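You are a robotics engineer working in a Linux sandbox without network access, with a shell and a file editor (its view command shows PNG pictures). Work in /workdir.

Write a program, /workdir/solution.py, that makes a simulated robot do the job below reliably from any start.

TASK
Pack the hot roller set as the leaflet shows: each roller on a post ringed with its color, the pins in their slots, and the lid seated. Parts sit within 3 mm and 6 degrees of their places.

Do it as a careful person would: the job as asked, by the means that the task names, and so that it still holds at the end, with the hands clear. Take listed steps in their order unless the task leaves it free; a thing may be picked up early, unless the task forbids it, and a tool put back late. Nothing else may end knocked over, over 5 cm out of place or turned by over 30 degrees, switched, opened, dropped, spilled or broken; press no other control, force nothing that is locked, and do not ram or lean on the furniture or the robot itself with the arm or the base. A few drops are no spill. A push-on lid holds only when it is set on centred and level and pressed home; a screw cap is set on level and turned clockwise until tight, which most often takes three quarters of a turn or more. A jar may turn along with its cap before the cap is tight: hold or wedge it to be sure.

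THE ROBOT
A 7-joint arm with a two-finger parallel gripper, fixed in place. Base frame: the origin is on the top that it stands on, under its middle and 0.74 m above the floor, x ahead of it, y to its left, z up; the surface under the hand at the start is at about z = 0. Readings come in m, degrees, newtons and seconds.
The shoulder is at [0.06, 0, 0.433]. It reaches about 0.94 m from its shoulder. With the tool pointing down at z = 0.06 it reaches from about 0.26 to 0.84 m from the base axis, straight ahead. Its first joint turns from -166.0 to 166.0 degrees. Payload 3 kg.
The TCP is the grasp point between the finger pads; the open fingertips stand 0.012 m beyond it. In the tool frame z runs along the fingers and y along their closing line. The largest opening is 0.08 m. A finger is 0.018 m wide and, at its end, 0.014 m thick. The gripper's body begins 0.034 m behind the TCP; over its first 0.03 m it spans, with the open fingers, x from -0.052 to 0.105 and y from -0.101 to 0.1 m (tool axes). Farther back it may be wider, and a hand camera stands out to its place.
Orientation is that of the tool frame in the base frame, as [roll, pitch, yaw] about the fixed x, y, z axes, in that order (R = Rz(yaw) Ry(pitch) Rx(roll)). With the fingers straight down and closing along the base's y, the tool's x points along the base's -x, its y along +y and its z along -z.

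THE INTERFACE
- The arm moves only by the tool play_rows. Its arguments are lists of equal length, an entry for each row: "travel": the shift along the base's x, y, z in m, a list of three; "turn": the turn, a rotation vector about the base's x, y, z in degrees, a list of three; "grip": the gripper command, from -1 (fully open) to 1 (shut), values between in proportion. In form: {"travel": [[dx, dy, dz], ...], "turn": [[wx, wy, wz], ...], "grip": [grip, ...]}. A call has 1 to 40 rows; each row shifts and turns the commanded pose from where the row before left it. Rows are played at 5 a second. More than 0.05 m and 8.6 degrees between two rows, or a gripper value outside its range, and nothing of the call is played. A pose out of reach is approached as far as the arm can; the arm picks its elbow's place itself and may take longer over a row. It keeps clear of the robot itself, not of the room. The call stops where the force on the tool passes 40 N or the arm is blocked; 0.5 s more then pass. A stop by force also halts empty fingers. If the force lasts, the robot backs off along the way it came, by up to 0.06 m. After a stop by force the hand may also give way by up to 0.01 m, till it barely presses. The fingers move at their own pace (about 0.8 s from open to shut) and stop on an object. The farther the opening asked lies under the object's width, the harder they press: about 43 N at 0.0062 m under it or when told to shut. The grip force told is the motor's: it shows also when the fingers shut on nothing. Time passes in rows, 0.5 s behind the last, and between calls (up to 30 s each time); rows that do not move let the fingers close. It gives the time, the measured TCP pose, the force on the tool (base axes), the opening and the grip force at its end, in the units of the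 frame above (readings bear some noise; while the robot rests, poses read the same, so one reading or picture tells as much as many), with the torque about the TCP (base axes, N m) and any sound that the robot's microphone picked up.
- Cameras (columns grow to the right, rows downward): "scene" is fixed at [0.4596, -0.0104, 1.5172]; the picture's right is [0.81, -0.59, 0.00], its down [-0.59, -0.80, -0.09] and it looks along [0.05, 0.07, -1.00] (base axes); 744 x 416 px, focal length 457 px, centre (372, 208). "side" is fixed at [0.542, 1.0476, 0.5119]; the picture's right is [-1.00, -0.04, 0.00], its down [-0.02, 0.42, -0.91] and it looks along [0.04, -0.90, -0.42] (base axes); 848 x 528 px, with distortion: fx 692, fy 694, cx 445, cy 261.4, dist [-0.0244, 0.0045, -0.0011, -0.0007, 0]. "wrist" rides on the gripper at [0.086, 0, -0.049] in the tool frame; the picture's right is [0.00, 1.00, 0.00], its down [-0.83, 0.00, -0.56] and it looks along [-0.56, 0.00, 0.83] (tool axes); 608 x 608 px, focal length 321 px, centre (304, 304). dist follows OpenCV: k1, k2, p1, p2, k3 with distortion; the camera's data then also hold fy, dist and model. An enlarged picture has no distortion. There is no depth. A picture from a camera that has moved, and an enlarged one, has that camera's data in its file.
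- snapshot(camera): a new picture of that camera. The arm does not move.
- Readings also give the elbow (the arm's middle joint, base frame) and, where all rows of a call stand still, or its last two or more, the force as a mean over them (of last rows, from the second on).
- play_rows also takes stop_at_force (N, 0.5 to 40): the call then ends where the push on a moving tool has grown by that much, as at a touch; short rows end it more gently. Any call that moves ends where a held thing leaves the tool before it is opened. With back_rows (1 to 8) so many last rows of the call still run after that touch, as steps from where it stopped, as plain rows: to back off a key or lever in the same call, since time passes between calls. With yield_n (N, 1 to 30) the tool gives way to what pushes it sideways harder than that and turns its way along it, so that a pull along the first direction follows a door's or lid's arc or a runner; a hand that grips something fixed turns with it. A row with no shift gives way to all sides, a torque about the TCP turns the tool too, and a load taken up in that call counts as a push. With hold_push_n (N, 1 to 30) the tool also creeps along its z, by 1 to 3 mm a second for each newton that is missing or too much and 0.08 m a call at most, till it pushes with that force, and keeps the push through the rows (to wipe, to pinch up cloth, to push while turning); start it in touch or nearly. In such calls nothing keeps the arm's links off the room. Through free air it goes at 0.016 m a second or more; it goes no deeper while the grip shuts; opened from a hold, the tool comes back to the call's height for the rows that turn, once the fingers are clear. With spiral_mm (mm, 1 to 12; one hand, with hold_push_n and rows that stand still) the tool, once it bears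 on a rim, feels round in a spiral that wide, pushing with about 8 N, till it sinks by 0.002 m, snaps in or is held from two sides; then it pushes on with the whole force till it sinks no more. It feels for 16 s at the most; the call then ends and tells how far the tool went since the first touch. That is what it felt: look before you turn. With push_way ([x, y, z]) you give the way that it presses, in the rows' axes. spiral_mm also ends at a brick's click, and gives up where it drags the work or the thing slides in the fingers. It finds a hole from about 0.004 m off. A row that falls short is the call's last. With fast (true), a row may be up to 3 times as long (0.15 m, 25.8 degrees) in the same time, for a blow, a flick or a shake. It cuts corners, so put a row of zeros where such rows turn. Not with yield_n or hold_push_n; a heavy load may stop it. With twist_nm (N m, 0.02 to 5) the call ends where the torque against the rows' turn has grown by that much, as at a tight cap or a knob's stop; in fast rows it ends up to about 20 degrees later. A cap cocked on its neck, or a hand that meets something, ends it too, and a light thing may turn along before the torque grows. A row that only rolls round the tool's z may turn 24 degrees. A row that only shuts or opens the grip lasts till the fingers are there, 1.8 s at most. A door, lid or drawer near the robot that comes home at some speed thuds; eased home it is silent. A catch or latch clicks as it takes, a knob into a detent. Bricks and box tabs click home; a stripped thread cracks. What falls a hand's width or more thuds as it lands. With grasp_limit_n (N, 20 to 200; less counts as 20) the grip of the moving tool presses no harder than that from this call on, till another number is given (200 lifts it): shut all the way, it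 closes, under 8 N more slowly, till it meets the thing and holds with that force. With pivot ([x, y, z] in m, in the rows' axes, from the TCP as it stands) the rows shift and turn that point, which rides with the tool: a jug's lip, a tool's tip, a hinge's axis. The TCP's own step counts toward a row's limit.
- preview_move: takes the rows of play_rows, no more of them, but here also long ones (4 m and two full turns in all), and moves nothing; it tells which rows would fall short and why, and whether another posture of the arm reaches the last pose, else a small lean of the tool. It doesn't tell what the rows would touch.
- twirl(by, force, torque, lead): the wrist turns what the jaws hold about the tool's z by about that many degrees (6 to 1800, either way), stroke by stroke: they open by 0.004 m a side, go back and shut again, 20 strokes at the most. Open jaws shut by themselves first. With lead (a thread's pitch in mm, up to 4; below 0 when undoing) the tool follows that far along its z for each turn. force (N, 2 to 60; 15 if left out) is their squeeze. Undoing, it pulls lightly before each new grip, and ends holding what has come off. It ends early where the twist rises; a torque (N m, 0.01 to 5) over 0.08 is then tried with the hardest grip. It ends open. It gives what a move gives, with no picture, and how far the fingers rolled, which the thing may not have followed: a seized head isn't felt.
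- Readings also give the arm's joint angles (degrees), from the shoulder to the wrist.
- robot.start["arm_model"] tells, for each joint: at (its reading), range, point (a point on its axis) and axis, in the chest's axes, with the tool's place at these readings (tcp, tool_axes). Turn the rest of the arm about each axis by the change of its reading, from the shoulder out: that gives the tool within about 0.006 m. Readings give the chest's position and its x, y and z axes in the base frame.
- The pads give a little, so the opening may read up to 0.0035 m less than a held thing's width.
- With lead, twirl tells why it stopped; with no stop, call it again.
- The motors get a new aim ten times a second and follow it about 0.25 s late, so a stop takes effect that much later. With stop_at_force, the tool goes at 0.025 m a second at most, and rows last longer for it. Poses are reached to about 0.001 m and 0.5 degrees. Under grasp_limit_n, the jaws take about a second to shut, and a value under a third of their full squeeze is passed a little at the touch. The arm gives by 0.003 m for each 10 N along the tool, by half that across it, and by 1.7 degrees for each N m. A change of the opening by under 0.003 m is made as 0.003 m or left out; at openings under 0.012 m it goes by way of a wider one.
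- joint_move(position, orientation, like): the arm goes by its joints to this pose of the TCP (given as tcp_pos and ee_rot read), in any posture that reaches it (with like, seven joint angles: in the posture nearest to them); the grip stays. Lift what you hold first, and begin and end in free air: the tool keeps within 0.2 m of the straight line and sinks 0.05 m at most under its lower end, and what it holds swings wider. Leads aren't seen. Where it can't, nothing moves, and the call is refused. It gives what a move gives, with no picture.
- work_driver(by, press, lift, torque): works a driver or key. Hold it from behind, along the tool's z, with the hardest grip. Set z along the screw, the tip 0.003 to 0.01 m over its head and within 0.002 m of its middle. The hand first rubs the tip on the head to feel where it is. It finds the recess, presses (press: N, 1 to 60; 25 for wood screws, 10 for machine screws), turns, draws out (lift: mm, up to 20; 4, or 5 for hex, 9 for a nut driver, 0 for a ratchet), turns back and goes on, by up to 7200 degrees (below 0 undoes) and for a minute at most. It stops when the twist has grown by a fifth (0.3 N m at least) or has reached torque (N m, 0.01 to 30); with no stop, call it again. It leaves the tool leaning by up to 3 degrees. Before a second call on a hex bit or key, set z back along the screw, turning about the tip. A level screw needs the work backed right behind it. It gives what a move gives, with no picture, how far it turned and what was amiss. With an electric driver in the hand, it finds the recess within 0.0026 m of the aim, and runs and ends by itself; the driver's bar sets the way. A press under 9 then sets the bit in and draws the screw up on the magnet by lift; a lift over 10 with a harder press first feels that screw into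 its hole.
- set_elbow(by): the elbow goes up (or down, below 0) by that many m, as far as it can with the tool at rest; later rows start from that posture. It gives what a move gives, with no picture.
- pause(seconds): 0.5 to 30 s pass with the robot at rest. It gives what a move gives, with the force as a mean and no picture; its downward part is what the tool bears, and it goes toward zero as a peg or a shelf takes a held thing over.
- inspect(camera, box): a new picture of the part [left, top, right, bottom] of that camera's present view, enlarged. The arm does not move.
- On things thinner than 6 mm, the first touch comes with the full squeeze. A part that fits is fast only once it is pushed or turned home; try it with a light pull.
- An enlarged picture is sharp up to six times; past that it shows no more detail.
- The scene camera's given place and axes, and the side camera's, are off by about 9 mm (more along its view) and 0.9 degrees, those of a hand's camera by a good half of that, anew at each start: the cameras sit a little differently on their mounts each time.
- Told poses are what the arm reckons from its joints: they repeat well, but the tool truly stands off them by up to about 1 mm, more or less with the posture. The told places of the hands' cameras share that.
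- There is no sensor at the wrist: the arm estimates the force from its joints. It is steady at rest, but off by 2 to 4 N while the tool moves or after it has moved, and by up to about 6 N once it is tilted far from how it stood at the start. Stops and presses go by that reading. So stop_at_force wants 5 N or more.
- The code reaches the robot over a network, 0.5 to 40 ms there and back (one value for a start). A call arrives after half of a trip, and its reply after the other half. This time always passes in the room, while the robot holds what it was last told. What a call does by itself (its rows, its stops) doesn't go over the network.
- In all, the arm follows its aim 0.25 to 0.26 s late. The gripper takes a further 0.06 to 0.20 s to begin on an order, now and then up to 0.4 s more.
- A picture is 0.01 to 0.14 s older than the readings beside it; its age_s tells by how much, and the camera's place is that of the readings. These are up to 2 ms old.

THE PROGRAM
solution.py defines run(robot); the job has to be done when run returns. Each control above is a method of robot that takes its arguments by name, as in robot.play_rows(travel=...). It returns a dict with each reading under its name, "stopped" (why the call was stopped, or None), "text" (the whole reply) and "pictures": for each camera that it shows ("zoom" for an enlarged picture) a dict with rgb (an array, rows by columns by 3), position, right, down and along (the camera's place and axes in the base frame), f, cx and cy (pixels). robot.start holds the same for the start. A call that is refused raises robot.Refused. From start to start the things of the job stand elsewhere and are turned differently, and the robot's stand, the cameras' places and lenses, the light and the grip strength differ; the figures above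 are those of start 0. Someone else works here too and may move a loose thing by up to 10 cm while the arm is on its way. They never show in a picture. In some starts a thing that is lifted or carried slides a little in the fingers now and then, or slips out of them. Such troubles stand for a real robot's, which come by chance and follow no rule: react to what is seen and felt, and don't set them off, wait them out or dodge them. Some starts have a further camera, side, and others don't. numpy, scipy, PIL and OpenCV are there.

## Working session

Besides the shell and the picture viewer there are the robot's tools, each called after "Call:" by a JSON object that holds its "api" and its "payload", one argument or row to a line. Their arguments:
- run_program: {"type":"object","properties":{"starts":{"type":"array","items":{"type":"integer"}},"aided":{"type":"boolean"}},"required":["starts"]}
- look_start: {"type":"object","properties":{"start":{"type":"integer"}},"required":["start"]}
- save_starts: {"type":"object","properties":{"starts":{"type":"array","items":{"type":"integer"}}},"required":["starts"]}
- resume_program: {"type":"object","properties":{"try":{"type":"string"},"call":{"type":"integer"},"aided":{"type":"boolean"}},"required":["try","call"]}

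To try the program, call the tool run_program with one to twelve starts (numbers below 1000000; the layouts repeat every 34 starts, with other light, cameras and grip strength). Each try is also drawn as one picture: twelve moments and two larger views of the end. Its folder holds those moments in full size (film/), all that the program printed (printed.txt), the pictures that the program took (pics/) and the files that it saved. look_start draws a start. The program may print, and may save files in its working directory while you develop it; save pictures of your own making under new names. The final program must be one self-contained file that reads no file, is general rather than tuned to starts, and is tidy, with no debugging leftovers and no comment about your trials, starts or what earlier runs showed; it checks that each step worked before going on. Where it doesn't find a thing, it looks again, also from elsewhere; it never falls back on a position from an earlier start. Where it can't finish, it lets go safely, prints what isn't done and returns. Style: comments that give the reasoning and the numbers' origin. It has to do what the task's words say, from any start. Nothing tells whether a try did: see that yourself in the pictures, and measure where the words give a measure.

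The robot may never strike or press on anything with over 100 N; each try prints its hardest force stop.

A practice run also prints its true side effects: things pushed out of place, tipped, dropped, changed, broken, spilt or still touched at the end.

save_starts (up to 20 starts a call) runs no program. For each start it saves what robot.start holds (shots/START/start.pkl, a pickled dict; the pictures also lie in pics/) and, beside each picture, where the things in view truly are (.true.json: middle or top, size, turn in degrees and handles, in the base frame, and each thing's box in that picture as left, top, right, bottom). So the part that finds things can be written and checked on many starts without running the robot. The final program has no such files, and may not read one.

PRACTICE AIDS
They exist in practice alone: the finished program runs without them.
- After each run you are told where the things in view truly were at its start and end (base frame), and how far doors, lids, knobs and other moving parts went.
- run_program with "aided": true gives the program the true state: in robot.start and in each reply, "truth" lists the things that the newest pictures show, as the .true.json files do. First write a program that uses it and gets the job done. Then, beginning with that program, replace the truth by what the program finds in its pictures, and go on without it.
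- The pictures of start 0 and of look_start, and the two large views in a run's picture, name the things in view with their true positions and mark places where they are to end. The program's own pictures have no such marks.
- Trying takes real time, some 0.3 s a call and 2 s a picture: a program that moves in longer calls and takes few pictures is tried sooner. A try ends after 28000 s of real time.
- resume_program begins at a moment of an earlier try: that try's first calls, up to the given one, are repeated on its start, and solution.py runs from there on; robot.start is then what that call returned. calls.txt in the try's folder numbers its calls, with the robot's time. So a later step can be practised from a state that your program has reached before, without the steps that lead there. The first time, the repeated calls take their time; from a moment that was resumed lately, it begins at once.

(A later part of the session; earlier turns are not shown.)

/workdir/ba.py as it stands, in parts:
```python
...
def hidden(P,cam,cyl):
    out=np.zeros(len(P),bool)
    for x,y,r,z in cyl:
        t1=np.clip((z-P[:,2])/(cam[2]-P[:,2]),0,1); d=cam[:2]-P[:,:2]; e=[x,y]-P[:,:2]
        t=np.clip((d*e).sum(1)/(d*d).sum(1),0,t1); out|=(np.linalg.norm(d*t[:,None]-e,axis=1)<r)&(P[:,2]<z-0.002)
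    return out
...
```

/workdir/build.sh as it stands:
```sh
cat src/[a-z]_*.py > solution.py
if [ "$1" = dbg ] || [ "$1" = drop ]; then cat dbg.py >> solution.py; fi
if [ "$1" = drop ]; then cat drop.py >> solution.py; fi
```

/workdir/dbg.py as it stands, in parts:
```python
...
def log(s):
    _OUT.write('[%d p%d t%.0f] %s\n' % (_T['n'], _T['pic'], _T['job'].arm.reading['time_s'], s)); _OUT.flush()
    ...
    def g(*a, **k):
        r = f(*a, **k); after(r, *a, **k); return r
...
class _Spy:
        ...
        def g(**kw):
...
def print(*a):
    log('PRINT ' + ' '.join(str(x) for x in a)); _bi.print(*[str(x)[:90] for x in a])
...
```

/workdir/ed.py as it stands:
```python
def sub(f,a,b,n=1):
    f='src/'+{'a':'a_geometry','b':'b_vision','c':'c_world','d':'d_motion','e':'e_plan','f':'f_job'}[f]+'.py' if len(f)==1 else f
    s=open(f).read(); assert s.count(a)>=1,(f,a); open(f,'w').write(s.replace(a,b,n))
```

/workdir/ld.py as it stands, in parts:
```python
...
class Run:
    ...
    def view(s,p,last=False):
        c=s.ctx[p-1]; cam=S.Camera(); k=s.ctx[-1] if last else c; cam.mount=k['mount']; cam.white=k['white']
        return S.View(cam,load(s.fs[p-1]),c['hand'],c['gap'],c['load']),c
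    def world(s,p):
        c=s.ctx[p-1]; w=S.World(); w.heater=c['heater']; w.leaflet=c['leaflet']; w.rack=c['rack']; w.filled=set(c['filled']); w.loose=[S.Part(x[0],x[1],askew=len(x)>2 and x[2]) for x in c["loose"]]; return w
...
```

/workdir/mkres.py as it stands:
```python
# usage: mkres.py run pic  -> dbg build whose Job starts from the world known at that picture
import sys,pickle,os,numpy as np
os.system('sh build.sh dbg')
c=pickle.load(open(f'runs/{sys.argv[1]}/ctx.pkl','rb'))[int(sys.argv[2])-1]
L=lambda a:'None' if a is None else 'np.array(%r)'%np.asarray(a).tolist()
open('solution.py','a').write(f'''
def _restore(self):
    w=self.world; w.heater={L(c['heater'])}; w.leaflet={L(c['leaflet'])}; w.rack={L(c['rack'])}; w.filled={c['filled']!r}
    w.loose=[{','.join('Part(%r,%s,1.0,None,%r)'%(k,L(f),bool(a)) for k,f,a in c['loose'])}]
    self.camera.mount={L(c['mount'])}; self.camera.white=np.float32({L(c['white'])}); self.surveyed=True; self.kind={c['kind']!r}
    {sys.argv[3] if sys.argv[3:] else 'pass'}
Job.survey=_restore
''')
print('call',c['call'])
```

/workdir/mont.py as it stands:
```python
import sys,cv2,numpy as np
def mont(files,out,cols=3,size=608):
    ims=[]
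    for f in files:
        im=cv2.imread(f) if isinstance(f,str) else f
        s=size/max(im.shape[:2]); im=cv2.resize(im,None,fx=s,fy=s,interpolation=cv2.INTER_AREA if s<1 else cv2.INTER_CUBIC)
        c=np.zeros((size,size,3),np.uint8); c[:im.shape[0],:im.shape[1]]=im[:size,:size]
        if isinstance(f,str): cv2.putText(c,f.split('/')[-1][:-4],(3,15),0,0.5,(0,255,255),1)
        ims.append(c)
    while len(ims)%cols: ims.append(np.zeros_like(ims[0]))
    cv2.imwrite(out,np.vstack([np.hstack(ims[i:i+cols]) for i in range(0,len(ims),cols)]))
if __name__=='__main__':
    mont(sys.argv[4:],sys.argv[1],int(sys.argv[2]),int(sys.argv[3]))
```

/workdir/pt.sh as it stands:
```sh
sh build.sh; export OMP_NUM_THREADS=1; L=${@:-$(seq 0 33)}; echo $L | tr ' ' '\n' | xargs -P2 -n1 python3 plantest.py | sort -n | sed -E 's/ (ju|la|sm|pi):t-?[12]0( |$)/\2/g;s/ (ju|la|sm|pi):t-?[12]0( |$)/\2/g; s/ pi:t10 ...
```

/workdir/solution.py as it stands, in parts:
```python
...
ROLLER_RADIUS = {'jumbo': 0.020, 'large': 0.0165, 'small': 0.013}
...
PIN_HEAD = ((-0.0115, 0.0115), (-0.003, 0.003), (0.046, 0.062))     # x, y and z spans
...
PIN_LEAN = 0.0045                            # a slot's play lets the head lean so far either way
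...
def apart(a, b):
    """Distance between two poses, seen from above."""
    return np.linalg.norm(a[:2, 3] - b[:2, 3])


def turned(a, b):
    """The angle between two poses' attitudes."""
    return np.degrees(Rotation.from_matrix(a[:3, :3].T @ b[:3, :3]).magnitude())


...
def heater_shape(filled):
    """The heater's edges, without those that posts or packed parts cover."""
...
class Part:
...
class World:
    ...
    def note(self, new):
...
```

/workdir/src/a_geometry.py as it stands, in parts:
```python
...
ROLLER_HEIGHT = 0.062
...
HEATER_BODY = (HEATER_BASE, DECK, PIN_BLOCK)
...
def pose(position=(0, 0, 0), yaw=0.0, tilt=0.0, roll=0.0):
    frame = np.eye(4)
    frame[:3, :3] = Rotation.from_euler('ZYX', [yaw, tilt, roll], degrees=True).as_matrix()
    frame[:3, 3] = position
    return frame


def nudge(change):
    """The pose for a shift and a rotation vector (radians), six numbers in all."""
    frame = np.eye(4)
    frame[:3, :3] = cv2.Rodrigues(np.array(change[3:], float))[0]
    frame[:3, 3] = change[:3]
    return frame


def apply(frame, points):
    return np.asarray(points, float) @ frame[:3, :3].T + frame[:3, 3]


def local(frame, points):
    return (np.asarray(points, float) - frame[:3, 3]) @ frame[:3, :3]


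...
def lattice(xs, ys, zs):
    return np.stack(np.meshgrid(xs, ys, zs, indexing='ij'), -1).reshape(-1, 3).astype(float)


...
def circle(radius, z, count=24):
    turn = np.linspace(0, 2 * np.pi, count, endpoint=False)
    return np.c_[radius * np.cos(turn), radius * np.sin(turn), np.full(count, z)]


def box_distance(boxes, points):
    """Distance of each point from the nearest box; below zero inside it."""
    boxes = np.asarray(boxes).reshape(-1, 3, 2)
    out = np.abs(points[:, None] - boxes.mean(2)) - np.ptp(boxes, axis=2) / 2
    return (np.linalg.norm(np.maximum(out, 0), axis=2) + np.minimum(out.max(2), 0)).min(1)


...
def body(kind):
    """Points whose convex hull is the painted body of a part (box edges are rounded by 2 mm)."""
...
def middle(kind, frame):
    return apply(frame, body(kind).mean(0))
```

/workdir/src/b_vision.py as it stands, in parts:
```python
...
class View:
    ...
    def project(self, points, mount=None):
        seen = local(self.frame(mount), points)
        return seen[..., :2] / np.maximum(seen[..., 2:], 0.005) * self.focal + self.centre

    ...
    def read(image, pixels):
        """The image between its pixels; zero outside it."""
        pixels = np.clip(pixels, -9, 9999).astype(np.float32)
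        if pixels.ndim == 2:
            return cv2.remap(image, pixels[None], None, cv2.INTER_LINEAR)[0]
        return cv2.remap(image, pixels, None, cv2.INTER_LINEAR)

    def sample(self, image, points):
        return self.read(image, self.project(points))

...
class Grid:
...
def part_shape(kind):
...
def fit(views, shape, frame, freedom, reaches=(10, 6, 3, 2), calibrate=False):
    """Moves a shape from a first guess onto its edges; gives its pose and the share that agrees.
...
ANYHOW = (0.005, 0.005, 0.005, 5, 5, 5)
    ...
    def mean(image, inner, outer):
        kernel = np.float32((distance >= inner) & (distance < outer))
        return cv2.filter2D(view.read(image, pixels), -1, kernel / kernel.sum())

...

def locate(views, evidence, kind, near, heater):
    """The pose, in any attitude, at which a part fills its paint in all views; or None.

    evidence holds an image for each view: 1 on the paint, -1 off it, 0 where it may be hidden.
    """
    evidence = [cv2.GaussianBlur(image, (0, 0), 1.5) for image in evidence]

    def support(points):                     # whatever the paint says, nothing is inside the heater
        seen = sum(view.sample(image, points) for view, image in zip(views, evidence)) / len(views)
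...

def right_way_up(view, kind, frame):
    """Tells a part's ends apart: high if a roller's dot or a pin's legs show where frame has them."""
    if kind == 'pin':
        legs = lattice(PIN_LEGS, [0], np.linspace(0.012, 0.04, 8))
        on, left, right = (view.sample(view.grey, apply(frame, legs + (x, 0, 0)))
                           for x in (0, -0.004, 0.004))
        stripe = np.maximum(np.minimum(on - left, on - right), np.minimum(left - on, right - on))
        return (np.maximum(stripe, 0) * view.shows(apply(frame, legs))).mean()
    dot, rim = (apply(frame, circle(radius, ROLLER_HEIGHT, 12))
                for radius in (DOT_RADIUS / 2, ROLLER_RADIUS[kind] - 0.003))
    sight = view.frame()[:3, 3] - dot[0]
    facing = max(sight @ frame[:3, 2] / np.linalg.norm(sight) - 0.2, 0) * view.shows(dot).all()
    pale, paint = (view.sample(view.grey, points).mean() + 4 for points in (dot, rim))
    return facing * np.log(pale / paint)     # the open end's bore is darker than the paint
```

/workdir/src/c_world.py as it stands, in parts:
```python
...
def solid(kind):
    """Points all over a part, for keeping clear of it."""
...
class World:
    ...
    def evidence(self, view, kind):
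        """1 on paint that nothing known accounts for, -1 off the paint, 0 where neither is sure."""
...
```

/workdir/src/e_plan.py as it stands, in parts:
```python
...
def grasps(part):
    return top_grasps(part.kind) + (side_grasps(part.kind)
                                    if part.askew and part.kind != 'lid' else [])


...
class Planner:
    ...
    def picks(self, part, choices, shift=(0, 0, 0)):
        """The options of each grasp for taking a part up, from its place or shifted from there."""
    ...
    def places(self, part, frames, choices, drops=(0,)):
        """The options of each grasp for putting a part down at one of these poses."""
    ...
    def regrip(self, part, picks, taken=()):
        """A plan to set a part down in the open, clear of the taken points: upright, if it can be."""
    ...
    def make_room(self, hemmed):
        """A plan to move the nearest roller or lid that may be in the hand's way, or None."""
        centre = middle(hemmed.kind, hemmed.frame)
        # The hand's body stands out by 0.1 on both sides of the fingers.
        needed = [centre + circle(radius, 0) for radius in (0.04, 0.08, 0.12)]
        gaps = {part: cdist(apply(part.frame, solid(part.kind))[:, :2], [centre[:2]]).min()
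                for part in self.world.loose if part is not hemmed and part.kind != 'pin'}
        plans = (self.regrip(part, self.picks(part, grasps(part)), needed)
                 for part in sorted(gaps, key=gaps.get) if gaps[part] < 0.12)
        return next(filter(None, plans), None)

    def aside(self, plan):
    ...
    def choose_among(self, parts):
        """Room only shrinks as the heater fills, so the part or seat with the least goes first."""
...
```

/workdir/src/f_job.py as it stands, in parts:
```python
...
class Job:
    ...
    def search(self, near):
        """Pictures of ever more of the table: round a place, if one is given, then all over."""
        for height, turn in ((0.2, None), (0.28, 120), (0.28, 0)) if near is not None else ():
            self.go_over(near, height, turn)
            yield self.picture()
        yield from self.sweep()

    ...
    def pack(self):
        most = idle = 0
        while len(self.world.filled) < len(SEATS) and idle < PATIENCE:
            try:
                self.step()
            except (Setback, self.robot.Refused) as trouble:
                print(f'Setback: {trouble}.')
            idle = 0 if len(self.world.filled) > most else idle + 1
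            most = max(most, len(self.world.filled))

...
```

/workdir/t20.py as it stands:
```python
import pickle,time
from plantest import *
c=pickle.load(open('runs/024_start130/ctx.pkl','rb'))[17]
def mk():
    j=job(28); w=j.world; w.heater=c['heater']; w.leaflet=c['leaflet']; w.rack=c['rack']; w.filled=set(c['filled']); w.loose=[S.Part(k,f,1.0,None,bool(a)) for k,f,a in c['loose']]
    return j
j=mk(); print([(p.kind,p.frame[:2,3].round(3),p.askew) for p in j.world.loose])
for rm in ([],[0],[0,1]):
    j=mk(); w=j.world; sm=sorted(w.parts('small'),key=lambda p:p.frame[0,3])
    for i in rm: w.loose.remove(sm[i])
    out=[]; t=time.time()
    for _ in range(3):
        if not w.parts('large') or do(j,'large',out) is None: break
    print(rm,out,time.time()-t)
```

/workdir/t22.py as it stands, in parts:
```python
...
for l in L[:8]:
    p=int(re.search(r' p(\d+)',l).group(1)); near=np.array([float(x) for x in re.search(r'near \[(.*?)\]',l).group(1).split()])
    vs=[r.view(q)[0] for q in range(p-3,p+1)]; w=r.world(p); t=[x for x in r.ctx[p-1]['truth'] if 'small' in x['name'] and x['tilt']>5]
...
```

```bash
cd /workdir && sh build.sh && grep "locate" runs/027_start136/log.txt | cut -c1-150; cat > t24.py <<'E'
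from ld import *
r=Run('027_start136'); ps=(47,48,49,50)
vs=[r.view(p)[0] for p in ps]; w=r.world(50); ims=[]
t=[x for x in r.ctx[49]['truth'] if 'pin' in x['name'] and x['tilt']>45]; print(t)
for mode in (0,1):
  for v in vs:
    e=w.evidence(v,'pin'); im=v.raw[:,:,::-1].astype(np.float32)
    if mode: im*=.6; im[e>0]+=(0,100,0); im[e==0]+=(60,0,60)
    c=v.project(np.array([.583,.415,.003])).astype(int); im=np.pad(im,((55,55),(55,55),(0,0)))[c[1]:c[1]+110,c[0]:c[0]+110]
    ims.append(cv2.resize(np.clip(im,0,255).astype(np.uint8),None,fx=3,fy=3,interpolation=cv2.INTER_CUBIC))
cv2.imwrite('pics/c136.png',np.vstack([np.hstack(ims[:4]),np.hstack(ims[4:])]))
E
python3 t24.py
```

```text
[271 p50 t355] locate pin near [0.58  0.412 0.04 ] share 0.36 -> [0.575 0.426 0.003] axis [-0.75 -0.65 -0.13] ERR(1.2 31.5 3.4 yaw36.5 tilt 90)
[299 p56 t388] locate pin near [0.582 0.432 0.04 ] share 0.34 -> None
[314 p61 t410] locate pin near [0.581 0.425 0.04 ] share 0.39 -> [0.574 0.426 0.003] axis [-0.74 -0.67 -0.08] ERR(0.8 30.7 2.0 yaw40.4 tilt 90)
[350 p67 t456] locate pin near [0.582 0.432 0.04 ] share 0.38 -> [0.576 0.425 0.002] axis [-0.74 -0.64  0.23] ERR(2.9 29.0 -6.4 yaw-50.7 tilt 90)
[380 p73 t496] locate pin near [0.583 0.431 0.04 ] share 0.33 -> None
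[396 p78 t521] locate pin near [0.582 0.424 0.04 ] share 0.37 -> [0.575 0.425 0.003] axis [-0.76 -0.64 -0.09] ERR(1.2 30.3 2.4 yaw29.3 tilt 90)
[426 p84 t561] locate pin near [0.583 0.431 0.04 ] share 0.36 -> [0.575 0.425 0.003] axis [0.78 0.63 0.03] ERR(-33.9 1.6 -0.2 yaw45.7 tilt 90)
[454 p90 t597] locate pin near [0.57  0.419 0.04 ] share 0.46 -> [0.578 0.424 0.003] axis [-0.8  -0.6   0.02] ERR(4.1 31.1 -0.0 yaw-8.5 tilt 90)
[482 p96 t630] locate pin near [0.584 0.429 0.04 ] share 0.36 -> [0.577 0.425 0.004] axis [ 0.87  0.44 -0.23] ERR(-32.9 9.1 6.2 yaw-13.5 tilt 90)
[{'name': 'roller pin', 'centre': [0.591, 0.409, 0.003], 'size': [0.023, 0.006, 0.062], 'yaw': -140.0, 'tilt': 90, 'foot_top_z': [0.0, 0.006]}]
```

View /workdir/pics/c136.png

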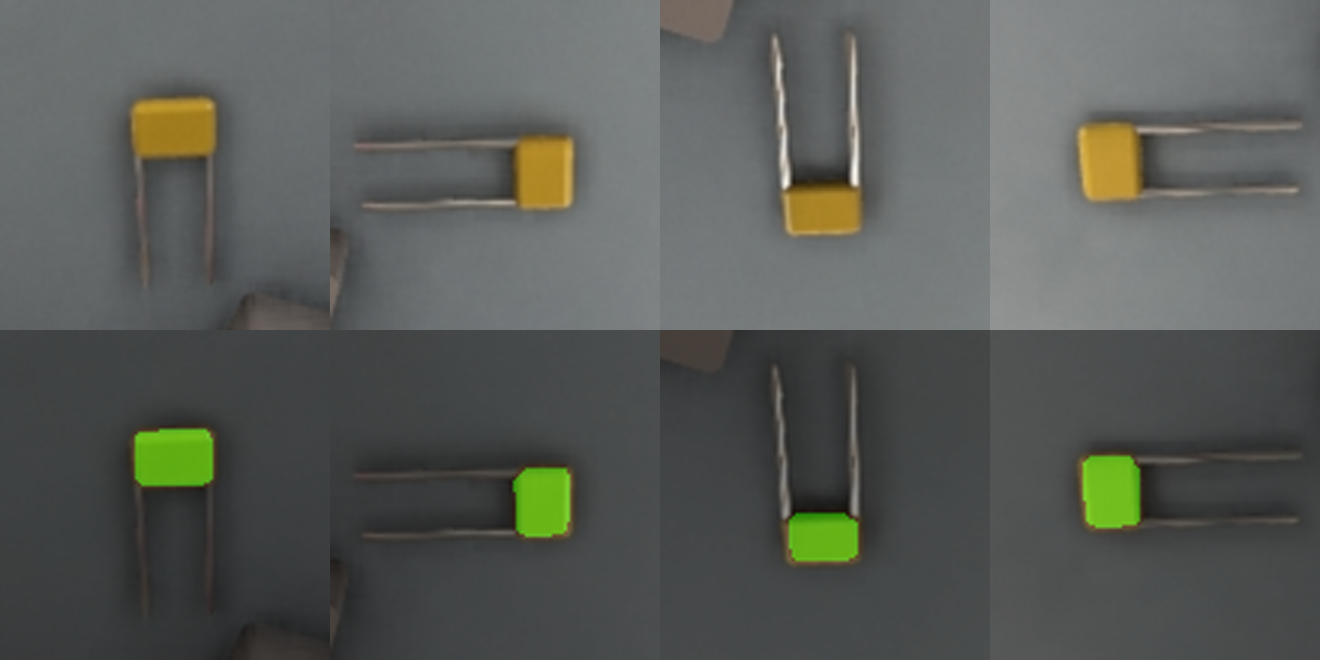

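```bash
cd /workdir && python3 - <<'E'
from ed import sub
sub('b','''    frame = nudge(np.append(places[0], turns[0].as_rotvec())) @ pose(-centre)
    if kind != 'lid':
        frame = max((frame, frame @ pose(2 * centre, roll=180)),
                    key=lambda way: sum(right_way_up(view, kind, way) for view in views))
    frame, share = fit(views, part_shape(kind), frame, ANYHOW, reaches=(8, 5, 3, 2))
    return frame if scores.max() > 0.3 and share > 0.35 else None
''','''    # The paint alone doesn't tell a part's ends apart, and hardly the sides of a pin's head.
    found = nudge(np.append(places[0], turns[0].as_rotvec()))
    fits = [fit(views, part_shape(kind), found @ pose(tilt=tilt) @ pose(-centre), ANYHOW,
                reaches=(8, 5, 3, 2))
            for tilt in range(0, 360, {'lid': 360, 'pin': 90}.get(kind, 180))]
    most = max(share for _, share in fits)
    if scores.max() < 0.3 or most < 0.35:
        return None
    return max((frame for frame, share in fits if share > most - 0.2),
               key=lambda frame: sum(right_way_up(view, kind, frame) for view in views))
''')
sub('b','''    dot, rim = (apply(frame, circle(radius, ROLLER_HEIGHT, 12))''','''    if kind == 'lid':
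        return 0
    dot, rim = (apply(frame, circle(radius, ROLLER_HEIGHT, 12))''')
E
sh build.sh; cat > t25.py <<'E'
# re-run every logged locate() offline against the truth
from ld import *
import re,sys,glob,inspect
src=inspect.getsource(S.locate).replace("    most = max(","    DBG[:]=[(round(s,2),round(float(sum(right_way_up(v,kind,f) for v in views)),2)) for f,s in fits]\n    most = max(")
S.DBG=[]; exec(src,S.__dict__)
for d in sys.argv[1:]:
    r=Run(d)
    for l in [l for l in open(r.d+'/log.txt') if '] locate' in l][:int(__import__('os').environ.get('N',4))]:
        p=int(re.search(r' p(\d+)',l).group(1)); kind=l.split('locate ')[1].split()[0]; near=np.array([float(x) for x in re.search(r'near \[(.*?)\]',l).group(1).split()])
        vs=[r.view(q)[0] for q in range(p-3,p+1)]; w=r.world(p)
        f=S.locate(vs,[w.evidence(v,kind) for v in vs],kind,near,w.heater)
        if f is None: print(d,p,kind,None,S.DBG); continue
        c=S.apply(f,(0,0,.0505 if kind=='lid' else .031)); t=min([x for x in r.ctx[p-1]['truth'] if kind in x['name']],key=lambda x:np.linalg.norm(c-x['centre']))
        print(d[-12:],p,kind,((c-t['centre'])*1000).round(1),f[:3,2].round(2),[tuple(map(float,x)) for x in S.DBG])
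E
python3 t25.py 027_start136 026_start163; N=3 python3 t25.py 027_start165 026_start141 026_start145 026_start146 026_start161 2>&1 | cut -c1-130
```

```text
027_start136 50 pin [-0.1  0.1  4.2] [-0.64  0.75 -0.15] [(0.36, 2.48), (0.97, 1.07), (0.36, 1.2), (0.97, 73.79)]
027_start136 56 pin [-0.1 -0.6  3.2] [-0.65  0.75 -0.12] [(0.35, 0.84), (0.97, 1.18), (0.35, 0.72), (0.97, 85.06)]
027_start136 61 pin [-0.7 -0.2  7.7] [-0.62  0.72 -0.33] [(0.38, 1.55), (0.96, 114.67), (0.37, 0.56), (0.96, 0.87)]
027_start136 67 pin [-0.5 -0.4  7.2] [-0.62  0.72 -0.3 ] [(0.48, 1.12), (0.97, 94.33), (0.49, 3.92), (0.97, 0.84)]
026_start163 38 small [-0.2  0.  -0.3] [0.99 0.15 0.01] [(0.78, -0.05), (0.78, 0.16)]
026_start163 43 small [-0.4  0.1  0.2] [0.99 0.16 0.  ] [(0.7, 0.1), (0.7, -0.06)]
026_start163 51 small [-0.4  0.   0.5] [0.99 0.17 0.  ] [(0.58, -0.04), (0.58, 0.08)]
026_start163 56 small [-0.  -0.1 -0.7] [0.99 0.16 0.01] [(0.52, 0.06), (0.52, -0.05)]
027_start165 20 jumbo [-1.6 -0.9  0.3] [-0.42 -0.91  0.01] [(0.79, 0.0), (0.79, -0.46)]
027_start165 27 jumbo [-2.  0. -0.] [-0.88 -0.47  0.01] [(0.83, -0.27), (0.83, 0.14)]
026_start141 37 large [0.9 0.6 0.7] [-1.   -0.05  0.01] [(0.94, 0.03), (0.94, -0.22)]
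026_start141 44 large [ 0.6  0.  -0.9] [-0.9   0.44  0.02] [(0.91, 0.06), (0.91, -0.1)]
026_start141 56 small [0.3 0.3 0.1] [ 0.75 -0.67  0.02] [(0.95, 0.04), (0.95, -0.1)]
026_start145 68 lid [ 0.7 -1.2 -0.8] [-0.04  0.09  0.99] [(0.98, 0.0)]
026_start146 36 large [ 0.3 -0.4  1.4] [0.07 1.   0.  ] [(0.94, -0.15), (0.94, 0.01)]
026_start146 43 large [0.7 0.8 0.7] [-0.99  0.13  0.01] [(0.92, -0.27), (0.92, 0.05)]
026_start161 38 large [ 0.2 -0.5  0.6] [ 1.   -0.02  0.01] [(0.91, -0.11), (0.91, 0.0)]
026_start161 45 large [0.4 0.2 0.4] [-0.48  0.88  0.01] [(0.9, 0.05), (0.9, -0.26)]
026_start161 58 small [ 0.4 -0.   0.3] [-0.71 -0.7   0.01] [(0.93, -0.14), (0.93, 0.07)]
```

```bash
cd /workdir && python3 - <<'E'
from ed import sub
sub('b','''    return max((frame for frame, share in fits if share > most - 0.2),
               key=lambda frame: sum(right_way_up(view, kind, frame) for view in views))
''','''    frames = [frame for frame, share in fits if share > most - 0.2]
    if kind == 'pin':                        # its long legs tell its attitude better than its head
        frames = [frame @ pose(centre, 0, tilt, roll) @ pose(-centre) for frame in frames
                  for tilt in range(-6, 7) for roll in range(-24, 25, 2)]
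    return max(frames, key=lambda frame: sum(right_way_up(view, kind, frame) for view in views))
''')
E
sh build.sh; time N=8 python3 t25.py 027_start136 | cut -c1-70; grep -n "DROP\|plan pin\*" runs/027_start136/log.txt | head -3;  python3 mkres.py 027_start136 45 "self.arm.move(self.bulk.lifted(self.arm.hand, .15)); views=list(self.sweep()); self.planner.table=list(zip(views, table_likeness(views, w.heater))); self.doubt='pin',np.array([.588,.359,.197]); w.loose.remove(min(w.parts('pin'),key=lambda p:np.linalg.norm(p.frame[:2,3]-(.66,.385))))"
```

```text
027_start136 50 pin [-0.4 -0.4  1. ] [-0.63  0.77 -0.01] [(0.36, 2.48)
027_start136 56 pin [-0.6 -1.1 -0.1] [-0.63  0.77  0.02] [(0.35, 0.84)
027_start136 61 pin [-0.2 -1.4  0.6] [-0.64  0.77 -0.02] [(0.38, 1.55)
027_start136 67 pin [-0.1 -1.4  0.9] [-0.64  0.77 -0.02] [(0.48, 1.12)
027_start136 73 pin [-0.2 -1.6  0.5] [-0.64  0.77 -0.02] [(0.32, 1.04)
027_start136 78 pin [-0.3 -1.1 -1.9] [-0.64  0.76  0.11] [(0.37, 1.3),
027_start136 84 pin [-0.2 -0.8  1.3] [-0.62  0.78 -0.04] [(0.38, 1.26)
027_start136 90 pin [-1.3 -0.6  0.8] [-0.61  0.79 -0.05] [(0.45, 0.49)
62:[252 p45 t331] DROP pin phase 3 row 5/21 at [0.588 0.358 0.197]
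88:[273 p50 t355] plan pin* m2.1 z0.052 [-90. -60.] w0.023 s0.0120 pick r0.67 [181.  30.] place r0.51 [191. -60.] drop 0.014 seat 10
138:[317 p61 t410] plan pin* m-5.0 z0.052 [-90. -60.] w0.023 s0.0120 pick r0.67 [182.  30.] place r0.51 [191. -68.] drop 0.014 seat 10
call 243
real	0m21.357s
user	0m20.645s
sys	0m0.909s
```

Call:
{"api": "resume_program", "payload": {
  "try": "027_start136",
  "call": 254,
  "aided": true
}}

```text
start 136: the program ran to its end; ended at 631 s after 224 calls; force stops 0; side effects: none; picture: runs/028_start136/film.png
truly, at the start (base frame, m): roller heater middle [0.527, 0.205, 0.046], turned 138.0 degrees; jumbo roller middle [0.533, -0.122, 0.031], turned -173.0 degrees; jumbo roller middle [0.678, -0.003, 0.031], turned 80.0 degrees; jumbo roller middle [0.577, -0.043, 0.031], turned -25.0 degrees; jumbo roller middle [0.393, -0.036, 0.031], turned -174.0 degrees; large roller middle [0.501, -0.294, 0.031], turned -152.0 degrees; large roller middle [0.195, -0.226, 0.031], turned 10.0 degrees; large roller middle [0.23, -0.022, 0.031], turned -23.0 degrees; small roller middle [0.271, 0.096, 0.031], turned 64.0 degrees; small roller middle [0.37, -0.336, 0.031], turned 129.0 degrees; roller pin middle [0.66, 0.385, 0.035], turned -160.0 degrees; roller pin middle [0.67, 0.357, 0.035], turned -160.0 degrees; roller pin middle [0.68, 0.329, 0.035], turned -160.0 degrees; roller pin middle [0.69, 0.304, 0.035], turned -160.0 degrees; roller pin middle [0.7, 0.276, 0.035], turned -160.0 degrees; roller lid middle [0.817, 0.433, 0.051], turned 134.0 degrees
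truly, at the end (base frame, m): roller heater middle [0.527, 0.205, 0.046], turned 138.0 degrees; jumbo roller middle [0.464, 0.217, 0.077], turned -169.0 degrees; jumbo roller middle [0.506, 0.181, 0.077], turned 69.0 degrees; jumbo roller middle [0.589, 0.108, 0.077], turned -23.0 degrees; jumbo roller middle [0.547, 0.144, 0.077], turned 173.0 degrees; large roller middle [0.601, 0.186, 0.077], turned -148.0 degrees; large roller middle [0.566, 0.218, 0.077], turned 133.0 degrees; large roller middle [0.637, 0.155, 0.077], turned -34.0 degrees; small roller middle [0.502, 0.274, 0.077], turned 112.0 degrees; small roller middle [0.532, 0.247, 0.077], turned 150.0 degrees; roller pin middle [0.458, 0.297, 0.08], turned -42.0 degrees; roller pin middle [0.476, 0.317, 0.08], turned -42.0 degrees; roller pin middle [0.444, 0.281, 0.08], turned -42.0 degrees; roller pin middle [0.428, 0.263, 0.08], turned -42.0 degrees; roller pin middle [0.412, 0.244, 0.08], turned -42.0 degrees; roller lid middle [0.528, 0.205, 0.09], turned 138.0 degrees
Setback: no grip leaves room for the pin.
Done: all rollers and pins are packed and the lid is seated.
```

```bash
cd /workdir; grep -v "seated .* False" runs/028_start136/log.txt | cut -c1-170 | head -36
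```

```text
[27 p7 t359] seek pin missing 1 near [0.588 0.359 0.197]
[44 p12 t383] heater True share 0.75 moved 1.7 ERR(-1.1 -2.4 0.0 yaw-0.0 tilt 0)
[44 p12 t383] locate pin near [0.577 0.415 0.04 ] share 0.51 -> [0.576 0.426 0.003] axis [-0.31  0.26  0.91] ERR(-7.4 11.6 -20.7 yaw-25.8 tilt 90)
[44 p12 t383] adopt [0.576 0.426 0.003]* [-0.31  0.26  0.91] filled 9
[46 p12 t383] plan pin m14.9 z0.062 [0. 0.] w0.006 s0.0080 pick r0.71 [-10.   0.] place r0.52 [101.   0.] drop 0.014 seat 9
[50 p13 t396] approach True ERR(-0.0 -1.2 -0.0 yaw-1.3 tilt 3)
[55 p13 t403] grip gap 0.0053
   true in hand [ 0.6 -0.2 -0.2] tilt 0 gap 0.0053
[60 p14 t411] heater True share 0.88 moved 1.8 ERR(0.2 -1.2 0.0 yaw0.3 tilt 0)
[65 p15 t417] heater True share 0.85 moved 0.1 ERR(0.0 -1.2 0.0 yaw0.3 tilt 0)
[65 p15 t417] seated 9 True share 0.83 off [ 0.2 -3.3  0. ] [-2.5  0.   0. ]
[67 p15 t417] plan pin m14.9 z0.062 [0. 0.] w0.006 s0.0080 pick r0.70 [-7.  0.] place r0.43 [104.   0.] drop 0.014 seat 13
[72 p16 t426] approach True ERR(-1.8 0.7 0.0 yaw0.0 tilt 3)
[77 p16 t433] grip gap 0.0053
   true in hand [ 1.9 -0.3 -1.2] tilt 1 gap 0.0053
[82 p17 t441] heater True share 0.94 moved 0.0 ERR(0.0 -1.2 0.0 yaw0.4 tilt 0)
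[87 p18 t447] heater True share 0.91 moved 0.0 ERR(0.0 -1.3 0.0 yaw0.3 tilt 0)
[87 p18 t447] seated 13 True share 0.88 off [-0.4 -3.3  0. ] [-1.9  0.   0. ]
[89 p18 t447] plan pin m14.9 z0.062 [0. 0.] w0.006 s0.0080 pick r0.70 [-5.  0.] place r0.45 [103.   0.] drop 0.014 seat 12
[93 p19 t454] approach True ERR(-1.8 0.9 0.0 yaw0.9 tilt 3)
[98 p19 t461] grip gap 0.0054
   true in hand [ 1.5 -0.1 -0.1] tilt 0 gap 0.0054
[103 p20 t469] heater True share 0.89 moved 0.3 ERR(-0.1 -1.1 0.0 yaw0.3 tilt 0)
[108 p21 t475] heater True share 0.95 moved 0.1 ERR(-0.1 -0.9 0.0 yaw0.3 tilt 0)
[108 p21 t475] seated 12 True share 0.88 off [-0.2 -3.1  0. ] [-2.3  0.   0. ]
[110 p21 t475] plan pin m14.9 z0.062 [0. 0.] w0.006 s0.0080 pick r0.70 [-6.  0.] place r0.47 [102.   0.] drop 0.014 seat 11
[114 p22 t481] approach True ERR(0.1 -1.4 -0.0 yaw-1.2 tilt 3)
[119 p22 t488] grip gap 0.0053
   true in hand [-0.  -0.2 -0.2] tilt 0 gap 0.0053
[124 p23 t496] heater True share 0.90 moved 0.4 ERR(-0.0 -1.3 0.0 yaw0.3 tilt 0)
[129 p24 t502] heater True share 0.89 moved 0.3 ERR(-0.3 -1.5 0.0 yaw0.3 tilt 0)
[129 p24 t502] seated 11 True share 0.83 off [ 0.1 -3.2  0. ] [-2.5  0.   0. ]
[131 p24 t502] plan lid m4.5 z0.100 [ 90. -40.] w0.068 s0.0080 pick r0.87 [ 14. -40.] place r0.36 [ 63. -40.] drop 0.000 seat None
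[135 p25 t509] approach True ERR(0.2 -0.3 -0.5 yaw-0.3 tilt 0)
[139 p25 t514] grip gap 0.0699
   true in hand [-0.1  0.7 -0.6] tilt 0 gap 0.0699
```

```bash
cd /workdir && python3 - <<'E'
from ed import sub
s=open('src/b_vision.py').read()
i=s.index('def locate('); j=s.index('def right_way_up(')
new='''def swarm(score, place, scatter, seed):
    """The best pose that a swarm of poses round a place closes in on, and its score.

    score takes the places and rotation matrices of all; scatter is how far they turn, in radians.
    """
    chance, count = np.random.default_rng(seed), 600
    places = np.tile(place, (count, 1))
    turns = Rotation.from_rotvec(chance.normal(0, scatter, (count, 3)))
    for spread in np.geomspace(1, 0.05, 16):
        scores = score(places, turns.as_matrix())
        best = np.tile(np.argsort(-scores)[:count // 15], 15)
        step = chance.normal(0, spread, (count, 6)) * (np.arange(count) >= count // 15)[:, None]
        turns = turns[best] * Rotation.from_rotvec(step[:, 3:] * np.clip(np.divide(scatter, 8), 0.05, 1))
        places = places[best] + 0.006 * step[:, :3]
    return nudge(np.append(places[0], turns[0].as_rotvec())), scores.max()


def locate(views, evidence, kind, near, heater):
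    """The pose, in any attitude, at which a part fills its paint in all views; or None.

    evidence holds an image for each view: 1 on the paint, -1 off it, 0 where it may be hidden.
    """
    evidence = [cv2.GaussianBlur(image, (0, 0), 1.5) for image in evidence]
    centre = body(kind).mean(0)
    inside = np.vstack([(body(kind) - centre) * share for share in (0.9, 0.5)])

    def support(points):                     # whatever the paint says, nothing is inside the heater
        seen = sum(view.sample(image, points) for view, image in zip(views, evidence)) / len(views)
        depth = -box_distance(HEATER_BODY, local(heater, points).reshape(-1, 3))
        return np.where(depth.reshape(seen.shape) > 0.002, -1, seen)

    def score(places, turns):                # nor is a part's foot under the table
        sunk = np.maximum(turns[:, 2] @ centre - places[:, 2] - 0.005, 0)
        return support(inside @ turns.transpose(0, 2, 1) + places[:, None]).mean(1) - 20 * sunk

    # The rays of the paint meet at the part's middle, which may lie on top of the packed rollers.
    around = np.arange(-0.08, 0.08, 0.004)
    cells = lattice(near[0] + around, near[1] + around, around + 0.082).reshape(-1, len(around), 3)
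    solidity = gaussian_filter(support(cells).reshape([len(around)] * 3), 1 if kind == 'pin' else 2)
    place = cells.reshape(-1, 3)[solidity.argmax()]
    # A lid can only be tipped a little. The paint alone doesn't tell the other parts' ends apart,
    # and hardly the sides of a pin's head, so the edges have to decide.
    scatter, step = ((0.1, 0.2, 2), 360) if kind == 'lid' else (2, 90 if kind == 'pin' else 180)
    guesses = [swarm(score, place, scatter, seed) for seed in range(3)]
    fits = [fit(views, part_shape(kind), guess @ pose(tilt=tilt) @ pose(-centre), ANYHOW,
                reaches=(8, 5, 3, 2))
            for guess, worth in guesses if worth > 0.3 for tilt in range(0, 360, step)]
    least = max([0.35] + [share - 0.1 for _, share in fits])
    frames = [frame for frame, share in fits if share > least]
    if kind == 'pin':                        # its long legs tell its attitude better than its head
        frames = [frame @ pose(centre, 0, tilt, roll) @ pose(-centre) for frame in frames
                  for tilt in range(-6, 7, 2) for roll in range(-24, 25, 3)]
    return max(frames, key=lambda frame: sum(right_way_up(view, kind, frame) for view in views),
               default=None)


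'''
open('src/b_vision.py','w').write(s[:i]+new+s[j:])
sub('e','''        """A plan to move the nearest roller or lid that may be in the hand's way, or None."""
        centre = middle(hemmed.kind, hemmed.frame)
        # The hand's body stands out by 0.1 on both sides of the fingers.
        needed = [centre + circle(radius, 0) for radius in (0.04, 0.08, 0.12)]
        gaps = {part: cdist(apply(part.frame, solid(part.kind))[:, :2], [centre[:2]]).min()
                for part in self.world.loose if part is not hemmed and part.kind != 'pin'}
        plans = (self.regrip(part, self.picks(part, grasps(part)), needed)
                 for part in sorted(gaps, key=gaps.get) if gaps[part] < 0.12)
        return next(filter(None, plans), None)
''','''        """A plan to move the nearest of the rollers or lid that keep the hand off a part, or None."""
        world, loose, centre = self.world, self.world.loose, middle(hemmed.kind, hemmed.frame)
        gaps = {part: cdist(apply(part.frame, solid(part.kind))[:, :2], [centre[:2]]).min()
                for part in loose if part is not hemmed and part.kind != 'pin'}
        # The hand's body stands out by 0.1 on both sides of the fingers.
        near = [part for part in sorted(gaps, key=gaps.get) if gaps[part] < 0.12]
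        needed = [centre + circle(radius, 0) for radius in (0.04, 0.08, 0.12)]
        world.loose = [part for part in loose if part not in near]
        would_help = near and self.choose_among([hemmed])
        world.loose = loose
        plans = (self.regrip(part, self.picks(part, grasps(part)), needed) for part in near)
        return next(filter(None, plans), None) if would_help else None
''')
sub('t25.py','"    most = max("','"    least = max("'); sub('t25.py','''    DBG[:]=[(round(s,2),round(float(sum(right_way_up(v,kind,f) for v in views)),2)) for f,s in fits]\\n    most = max(''','''    DBG[:]=[round(s,2) for f,s in fits]+[round(g[1],2) for g in guesses]\\n    least = max(''')
sub('t25.py','[tuple(map(float,x)) for x in S.DBG]','np.array(S.DBG)')
E
sh build.sh; export OMP_NUM_THREADS=1; (N=9 python3 t25.py 027_start136 028_start136 > o1.txt 2>&1 & N=3 python3 t25.py 026_start163 027_start165 026_start141 026_start145 026_start146 026_start161 > o2.txt 2>&1; wait); cat o1.txt o2.txt | grep start | cut -c1-140; python3 t20.py | tail -3
```

```text
027_start136 50 pin [-0.6  0.2 -4.2] [-0.62  0.75  0.22] [0.36 0.97 0.36 0.97 0.4  0.96 0.36 0.97 0.36 0.97 0.36 0.97 0.92 0.92
027_start136 56 pin [-0.6 -1.1 -0.5] [-0.63  0.77  0.04] [0.35 0.98 0.35 0.98 0.35 0.98 0.34 0.97 0.34 0.97 0.34 0.97 0.93 0.93
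027_start136 61 pin [-0.5 -1.3  0.3] [-0.63  0.78  0.02] [0.38 0.96 0.38 0.96 0.38 0.96 0.39 0.96 0.38 0.96 0.46 0.97 0.91 0.91
027_start136 67 pin [-0.4 -1.7  1.2] [-0.63  0.78 -0.04] [0.28 0.96 0.38 0.96 0.47 0.96 0.49 0.96 0.44 0.97 0.47 0.97 0.92 0.92
027_start136 73 pin [-0.2 -1.6  0.5] [-0.64  0.77 -0.02] [0.41 0.96 0.35 0.96 0.33 0.55 0.33 0.54 0.33 0.96 0.32 0.96 0.92 0.92
027_start136 78 pin [-0.3 -1.3 -0.3] [-0.64  0.77  0.04] [0.38 0.95 0.38 0.95 0.38 0.95 0.38 0.94 0.4  0.95 0.39 0.95 0.92 0.92
027_start136 84 pin [-0.5 -1.1  1.4] [-0.61  0.79 -0.04] [0.36 0.96 0.36 0.96 0.38 0.96 0.38 0.96 0.36 0.96 0.36 0.96 0.92 0.92
027_start136 90 pin [-0.5 -1.1  0.8] [-0.63  0.78 -0.03] [0.46 0.56 0.46 0.57 0.45 0.56 0.46 0.56 0.34 0.95 0.34 0.95 0.92 0.92
027_start136 96 pin [-0.5 -0.9  0.9] [-0.56  0.83 -0.03] [0.32 0.86 0.33 0.92 0.33 0.96 0.39 0.96 0.31 0.96 0.33 0.96 0.92 0.92
028_start136 12 pin [-0.5 -0.6  2.2] [-0.62  0.78 -0.07] [0.42 0.81 0.42 0.78 0.51 0.41 0.52 0.4  0.4  0.81 0.53 0.82 0.95 0.95
028_start136 32 pin [-0.4 -0.5  1.4] [-0.63  0.78 -0.06] [0.5  0.85 0.5  0.93 0.48 0.92 0.48 0.81 0.49 0.89 0.49 0.93 0.97 0.97
026_start163 38 small [-0.2  0.  -0.4] [0.99 0.15 0.01] [0.78 0.78 0.78 0.78 0.77 0.78 0.53 0.53 0.53]
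026_start163 43 small [-0.4  0.3 -0.3] [0.99 0.15 0.01] [0.7  0.7  0.71 0.71 0.7  0.75 0.54 0.54 0.54]
026_start163 51 small [-0.4  0.   0.5] [0.99 0.17 0.  ] [0.58 0.58 0.57 0.57 0.57 0.57 0.56 0.56 0.56]
027_start165 20 jumbo [-1.8 -0.5  1.4] [-0.42 -0.91  0.02] [0.79 0.79 0.9  0.91 0.85 0.85 0.95 0.95 0.95]
027_start165 27 jumbo [-2.1  0.1  0.1] [-0.88 -0.47  0.01] [0.83 0.83 0.91 0.91 0.84 0.84 0.95 0.95 0.95]
026_start141 37 large [0.9 0.6 0.7] [-1.   -0.05  0.01] [0.94 0.94 0.93 0.93 0.93 0.93 0.87 0.87 0.87]
026_start141 44 large [ 0.7  0.2 -0.8] [-0.9   0.44  0.01] [0.96 0.96 0.93 0.93 0.91 0.91 0.91 0.91 0.91]
026_start141 56 small [ 0.2  0.1 -0.3] [ 0.75 -0.67  0.02] [0.87 0.87 0.95 0.95 0.95 0.94 0.89 0.89 0.89]
026_start145 68 lid [ 0.7 -1.2 -0.8] [-0.04  0.09  0.99] [0.98 0.98 0.98 0.98 0.98 0.98]
026_start146 36 large [ 1.  -0.7  1.4] [0.07 1.   0.01] [0.94 0.94 0.93 0.94 0.95 0.95 0.95 0.95 0.95]
026_start146 43 large [0.5 0.4 1. ] [-0.99  0.13  0.01] [0.93 0.91 0.9  0.9  0.9  0.93 0.94 0.94 0.94]
026_start161 38 large [ 0.3 -0.3  0.4] [ 1.   -0.02  0.01] [0.91 0.91 0.85 0.85 0.91 0.91 0.94 0.94 0.94]
026_start161 45 large [0.4 0.3 0.4] [-0.48  0.88  0.01] [0.9  0.9  0.92 0.92 0.91 0.92 0.94 0.94 0.94]
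026_start161 58 small [ 0.5 -0.3 -0.4] [-0.71 -0.7   0.02] [0.88 0.87 0.86 0.85 0.93 0.93 0.87 0.87 0.87]
[] ['sm:~t20', 'la:~L*t-60m-1', 'la:*t-45d27m-10'] 8.949539422988892
[0] ['la:~L*t-60m-6', 'la:*t65d13m-3'] 6.851792097091675
[0, 1] ['la:*t-45d27m-3'] 2.2389159202575684
```

```bash
cd /workdir; awk 'length>100 {print FILENAME":"FNR": "$0}' src/*.py; python3 -m pyflakes solution.py 2>&1 | head; python3 -m pycodestyle --max-line-length=100 solution.py 2>&1 | head -5
```

```text
src/a_geometry.py:204:     return pose((-ROLLER_HEIGHT / 2, 0, ROLLER_RADIUS.get(kind, PIN_HEAD[1][1])), 0, 90) @ pose(yaw=90)
src/b_vision.py:152:         points = centre + outward * half[axis] + np.outer(along * half[1 - axis], np.eye(3)[1 - axis])
src/b_vision.py:275:         return np.concatenate([((view.project(apply(moved, points), mount) - pixels) * normal).sum(1)
src/b_vision.py:431:         turns = turns[best] * Rotation.from_rotvec(step[:, 3:] * np.clip(np.divide(scatter, 8), 0.05, 1))
src/b_vision.py:476:     """Tells a part's ends apart: high if a roller's dot or a pin's legs show where frame has them."""
src/c_world.py:21:                       for share, level in ((1, 1), (0.5, 1), (1, 0.75), (1, 0.5), (1, 0.25), (1, 0))])
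src/c_world.py:85:         frame, share = fit(views, heater_shape(self.filled), self.heater if guess is None else guess,
src/c_world.py:102:         return share > 0.5 and (np.abs(local(seat, frame[:3, 3])[:2]) < (0.003, 0.003 + PIN_LEAN)).all()
src/c_world.py:157:                 self.note(Part(kind, frame, np.linalg.norm(view.frame()[:3, 3] - frame[:3, 3]), view))
src/d_motion.py:216:         """Goes by the joints to where the elbow is up and the wrist straight, as the model has it."""
src/e_plan.py:165:             mishaps = sum(apart(hand, old) < 0.015 and turned(hand, old) < 8 for old in self.mishaps)
src/e_plan.py:252:                 seen = np.max([view.sample(image * view.clear, ring) for view, image in self.table], 0)
src/e_plan.py:257:         """A plan to set a part down in the open, clear of the taken points: upright, if it can be."""
src/e_plan.py:270:         """A plan to move the nearest of the rollers or lid that keep the hand off a part, or None."""
src/f_job.py:24:         self.doubt = None                    # a kind of part and a place to look for it, first of all
src/f_job.py:48:         """A move by the joints swings wide, so it is begun above the leaflet's top if rows lead there."""
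python3.13: No module named pyflakes
python3.13: No module named pycodestyle
```

```bash
cd /workdir && python3 - <<'E'
from ed import sub
sub('a','''    return pose((-ROLLER_HEIGHT / 2, 0, ROLLER_RADIUS.get(kind, PIN_HEAD[1][1])), 0, 90) @ pose(yaw=90)''',
'''    height = ROLLER_RADIUS.get(kind, PIN_HEAD[1][1])
    return pose((-ROLLER_HEIGHT / 2, 0, height), 0, 90) @ pose(yaw=90)''')
sub('b','''        outward = side * np.eye(3)[axis]
        along = (np.arange(count) + 0.5) / count * 1.7 - 0.85         # corners are rounded
        points = centre + outward * half[axis] + np.outer(along * half[1 - axis], np.eye(3)[1 - axis])
        edges.append((points, np.tile(outward, (count, 1)), np.eye(3)[1 - axis], contrast))
''','''        outward, along = side * np.eye(3)[axis], np.eye(3)[1 - axis]
        shares = (np.arange(count) + 0.5) / count * 1.7 - 0.85        # corners are rounded
        points = centre + outward * half[axis] + np.outer(shares * half[1 - axis], along)
        edges.append((points, np.tile(outward, (count, 1)), along, contrast))
''')
sub('b','''        return np.concatenate([((view.project(apply(moved, points), mount) - pixels) * normal).sum(1)
                               for view, (points, pixels, normal, _) in zip(views, found)])''',
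'''        return np.hstack([((view.project(apply(moved, points), mount) - pixels) * normal).sum(1)
                          for view, (points, pixels, normal, _) in zip(views, found)])''')
sub('b','''    for spread in np.geomspace(1, 0.05, 16):
        scores = score(''','''    stride = np.maximum(np.divide(scatter, 8), 0.05)
    for spread in np.geomspace(1, 0.05, 16):
        scores = score(''')
sub('b','step[:, 3:] * np.clip(np.divide(scatter, 8), 0.05, 1))','stride * step[:, 3:])')
sub('b','''"""Tells a part's ends apart: high if a roller's dot or a pin's legs show where frame has them."""''','''"""Tells a part's ends apart: high if a roller's dot or a pin's legs show where they should."""''')
sub('c','''    return np.vstack([circle(ROLLER_RADIUS[kind] * share, ROLLER_HEIGHT * level)
                      for share, level in ((1, 1), (0.5, 1), (1, 0.75), (1, 0.5), (1, 0.25), (1, 0))])''',
'''    return np.vstack([circle(ROLLER_RADIUS[kind], z) for z in np.linspace(0, ROLLER_HEIGHT, 5)]
                     + [circle(ROLLER_RADIUS[kind] / 2, ROLLER_HEIGHT)])''')
sub('c','''        frame, share = fit(views, heater_shape(self.filled), self.heater if guess is None else guess,
                           ON_TABLE, reaches=(6, 3, 2))''','''        guess = self.heater if guess is None else guess
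        frame, share = fit(views, heater_shape(self.filled), guess, ON_TABLE, reaches=(6, 3, 2))''')
sub('c','''        return share > 0.5 and (np.abs(local(seat, frame[:3, 3])[:2]) < (0.003, 0.003 + PIN_LEAN)).all()''',
'''        along, across, _ = np.abs(local(seat, frame[:3, 3]))
        return share > 0.5 and along < 0.003 and across < 0.003 + PIN_LEAN''')
sub('c','''                self.note(Part(kind, frame, np.linalg.norm(view.frame()[:3, 3] - frame[:3, 3]), view))''',
'''                distance = np.linalg.norm(view.frame()[:3, 3] - frame[:3, 3])
                self.note(Part(kind, frame, distance, view))''')
sub('d','''"""Goes by the joints to where the elbow is up and the wrist straight, as the model has it."""''','''"""Goes by the joints to a posture with the elbow up and the wrist straight."""''')
sub('e','''            mishaps = sum(apart(hand, old) < 0.015 and turned(hand, old) < 8 for old in self.mishaps)
''','''            mishaps = sum(apart(hand, old) < 0.015 and turned(hand, old) < 8
                          for old in self.mishaps)
''')
sub('e','''                seen = np.max([view.sample(image * view.clear, ring) for view, image in self.table], 0)
                if seen.mean() > 0.9 and''','''                bare = [view.sample(image * view.clear, ring) for view, image in self.table]
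                if np.max(bare, 0).mean() > 0.9 and''')
sub('e','''"""A plan to set a part down in the open, clear of the taken points: upright, if it can be."""''','''"""A plan to set a part down in the open, clear of taken points: upright, if it can be."""''')
sub('e','''"""A plan to move the nearest of the rollers or lid that keep the hand off a part, or None."""''','''"""A plan to move a roller or the lid that keeps the hand off a part, or None."""''')
sub('f','# a kind of part and a place to look for it, first of all','# a kind of part and a place, to be looked at first')
sub('f','''"""A move by the joints swings wide, so it is begun above the leaflet's top if rows lead there."""''','''"""A move by the joints swings wide, so it is begun above the leaflet's top if it can be."""''')
sub('f','''            except (Setback, self.robot.Refused) as trouble:
                print(f'Setback: {trouble}.')
''','''            except (Setback, self.robot.Refused) as trouble:
                print(f'Setback: {trouble}.')
            except (ValueError, cv2.error) as trouble:       # the next pictures may serve better
                print(f'Setback: a measurement gave no result ({trouble}).')
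''')
E
sh build.sh; awk 'length>100 {print FILENAME":"FNR": "$0}' src/*.py; python3 - <<'E'
import ast,re
s=open('solution.py').read(); t=ast.parse(s)
names=[n.name for n in ast.walk(t) if isinstance(n,(ast.FunctionDef,ast.ClassDef))]+[x.id for n in t.body if isinstance(n,ast.Assign) for x in ast.walk(n.targets[0]) if isinstance(x,ast.Name)]+[a.asname or a.name for n in t.body if isinstance(n,(ast.Import,ast.ImportFrom)) for a in n.names]
print('unused',[n for n in set(names) if len(re.findall(r'\b'+n+r'\b',s))<2])
import builtins,symtable
def walk(tb,glob):
    for x in tb.get_symbols():
        if x.is_global() and x.is_referenced() and x.get_name() not in glob and not hasattr(builtins,x.get_name()): print('undefined',tb.get_name(),x.get_name())
        if tb.get_type()=='function' and x.is_local() and not x.is_referenced() and not x.is_parameter() and x.get_name()!='_' and not any(x.get_name() in [y.get_name() for y in c.get_symbols()] for c in tb.get_children()): print('unused local',tb.get_name(),x.get_name())
    for c in tb.get_children(): walk(c,glob)
tb=symtable.symtable(s,'s','exec'); walk(tb,{x.get_name() for x in tb.get_symbols() if x.is_assigned() or x.is_imported() or x.is_namespace()})
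print(re.findall(r'\n{4,}',s).__len__(), 'triple blank runs')
E
time sh pt.sh 2>&1 | cut -c1-150
```

```text
unused []
unused local genexpr k
unused local misses moved
unused local misses mount
unused local table_likeness colour
unused local find_heater paler
unused local find_heater kind
unused local find_heater radius
unused local find_heater paint
unused local locate score
unused local locate place
unused local locate scatter
unused local locate step
unused local locate least
unused local standing_parts height
unused local leg stations
unused local follow first
unused local top_grasps top
unused local side_grasps low
unused local side_grasps corner
unused local side_grasps radius
unused local leanings pivot
unused local picks options
unused local places options
unused local free_spots ring
unused local regrip kind
unused local make_room centre
unused local draw home
unused local draw others
unused local draw drawn
unused local choose_among usable
unused local choose_among plans
unused local approach view
unused local draw_rack way
unused local draw_rack lead
0 triple blank runs
Still running in the background as job /tmp/bash_jobs.1000/128bd0079d03 (pid 8209).
```

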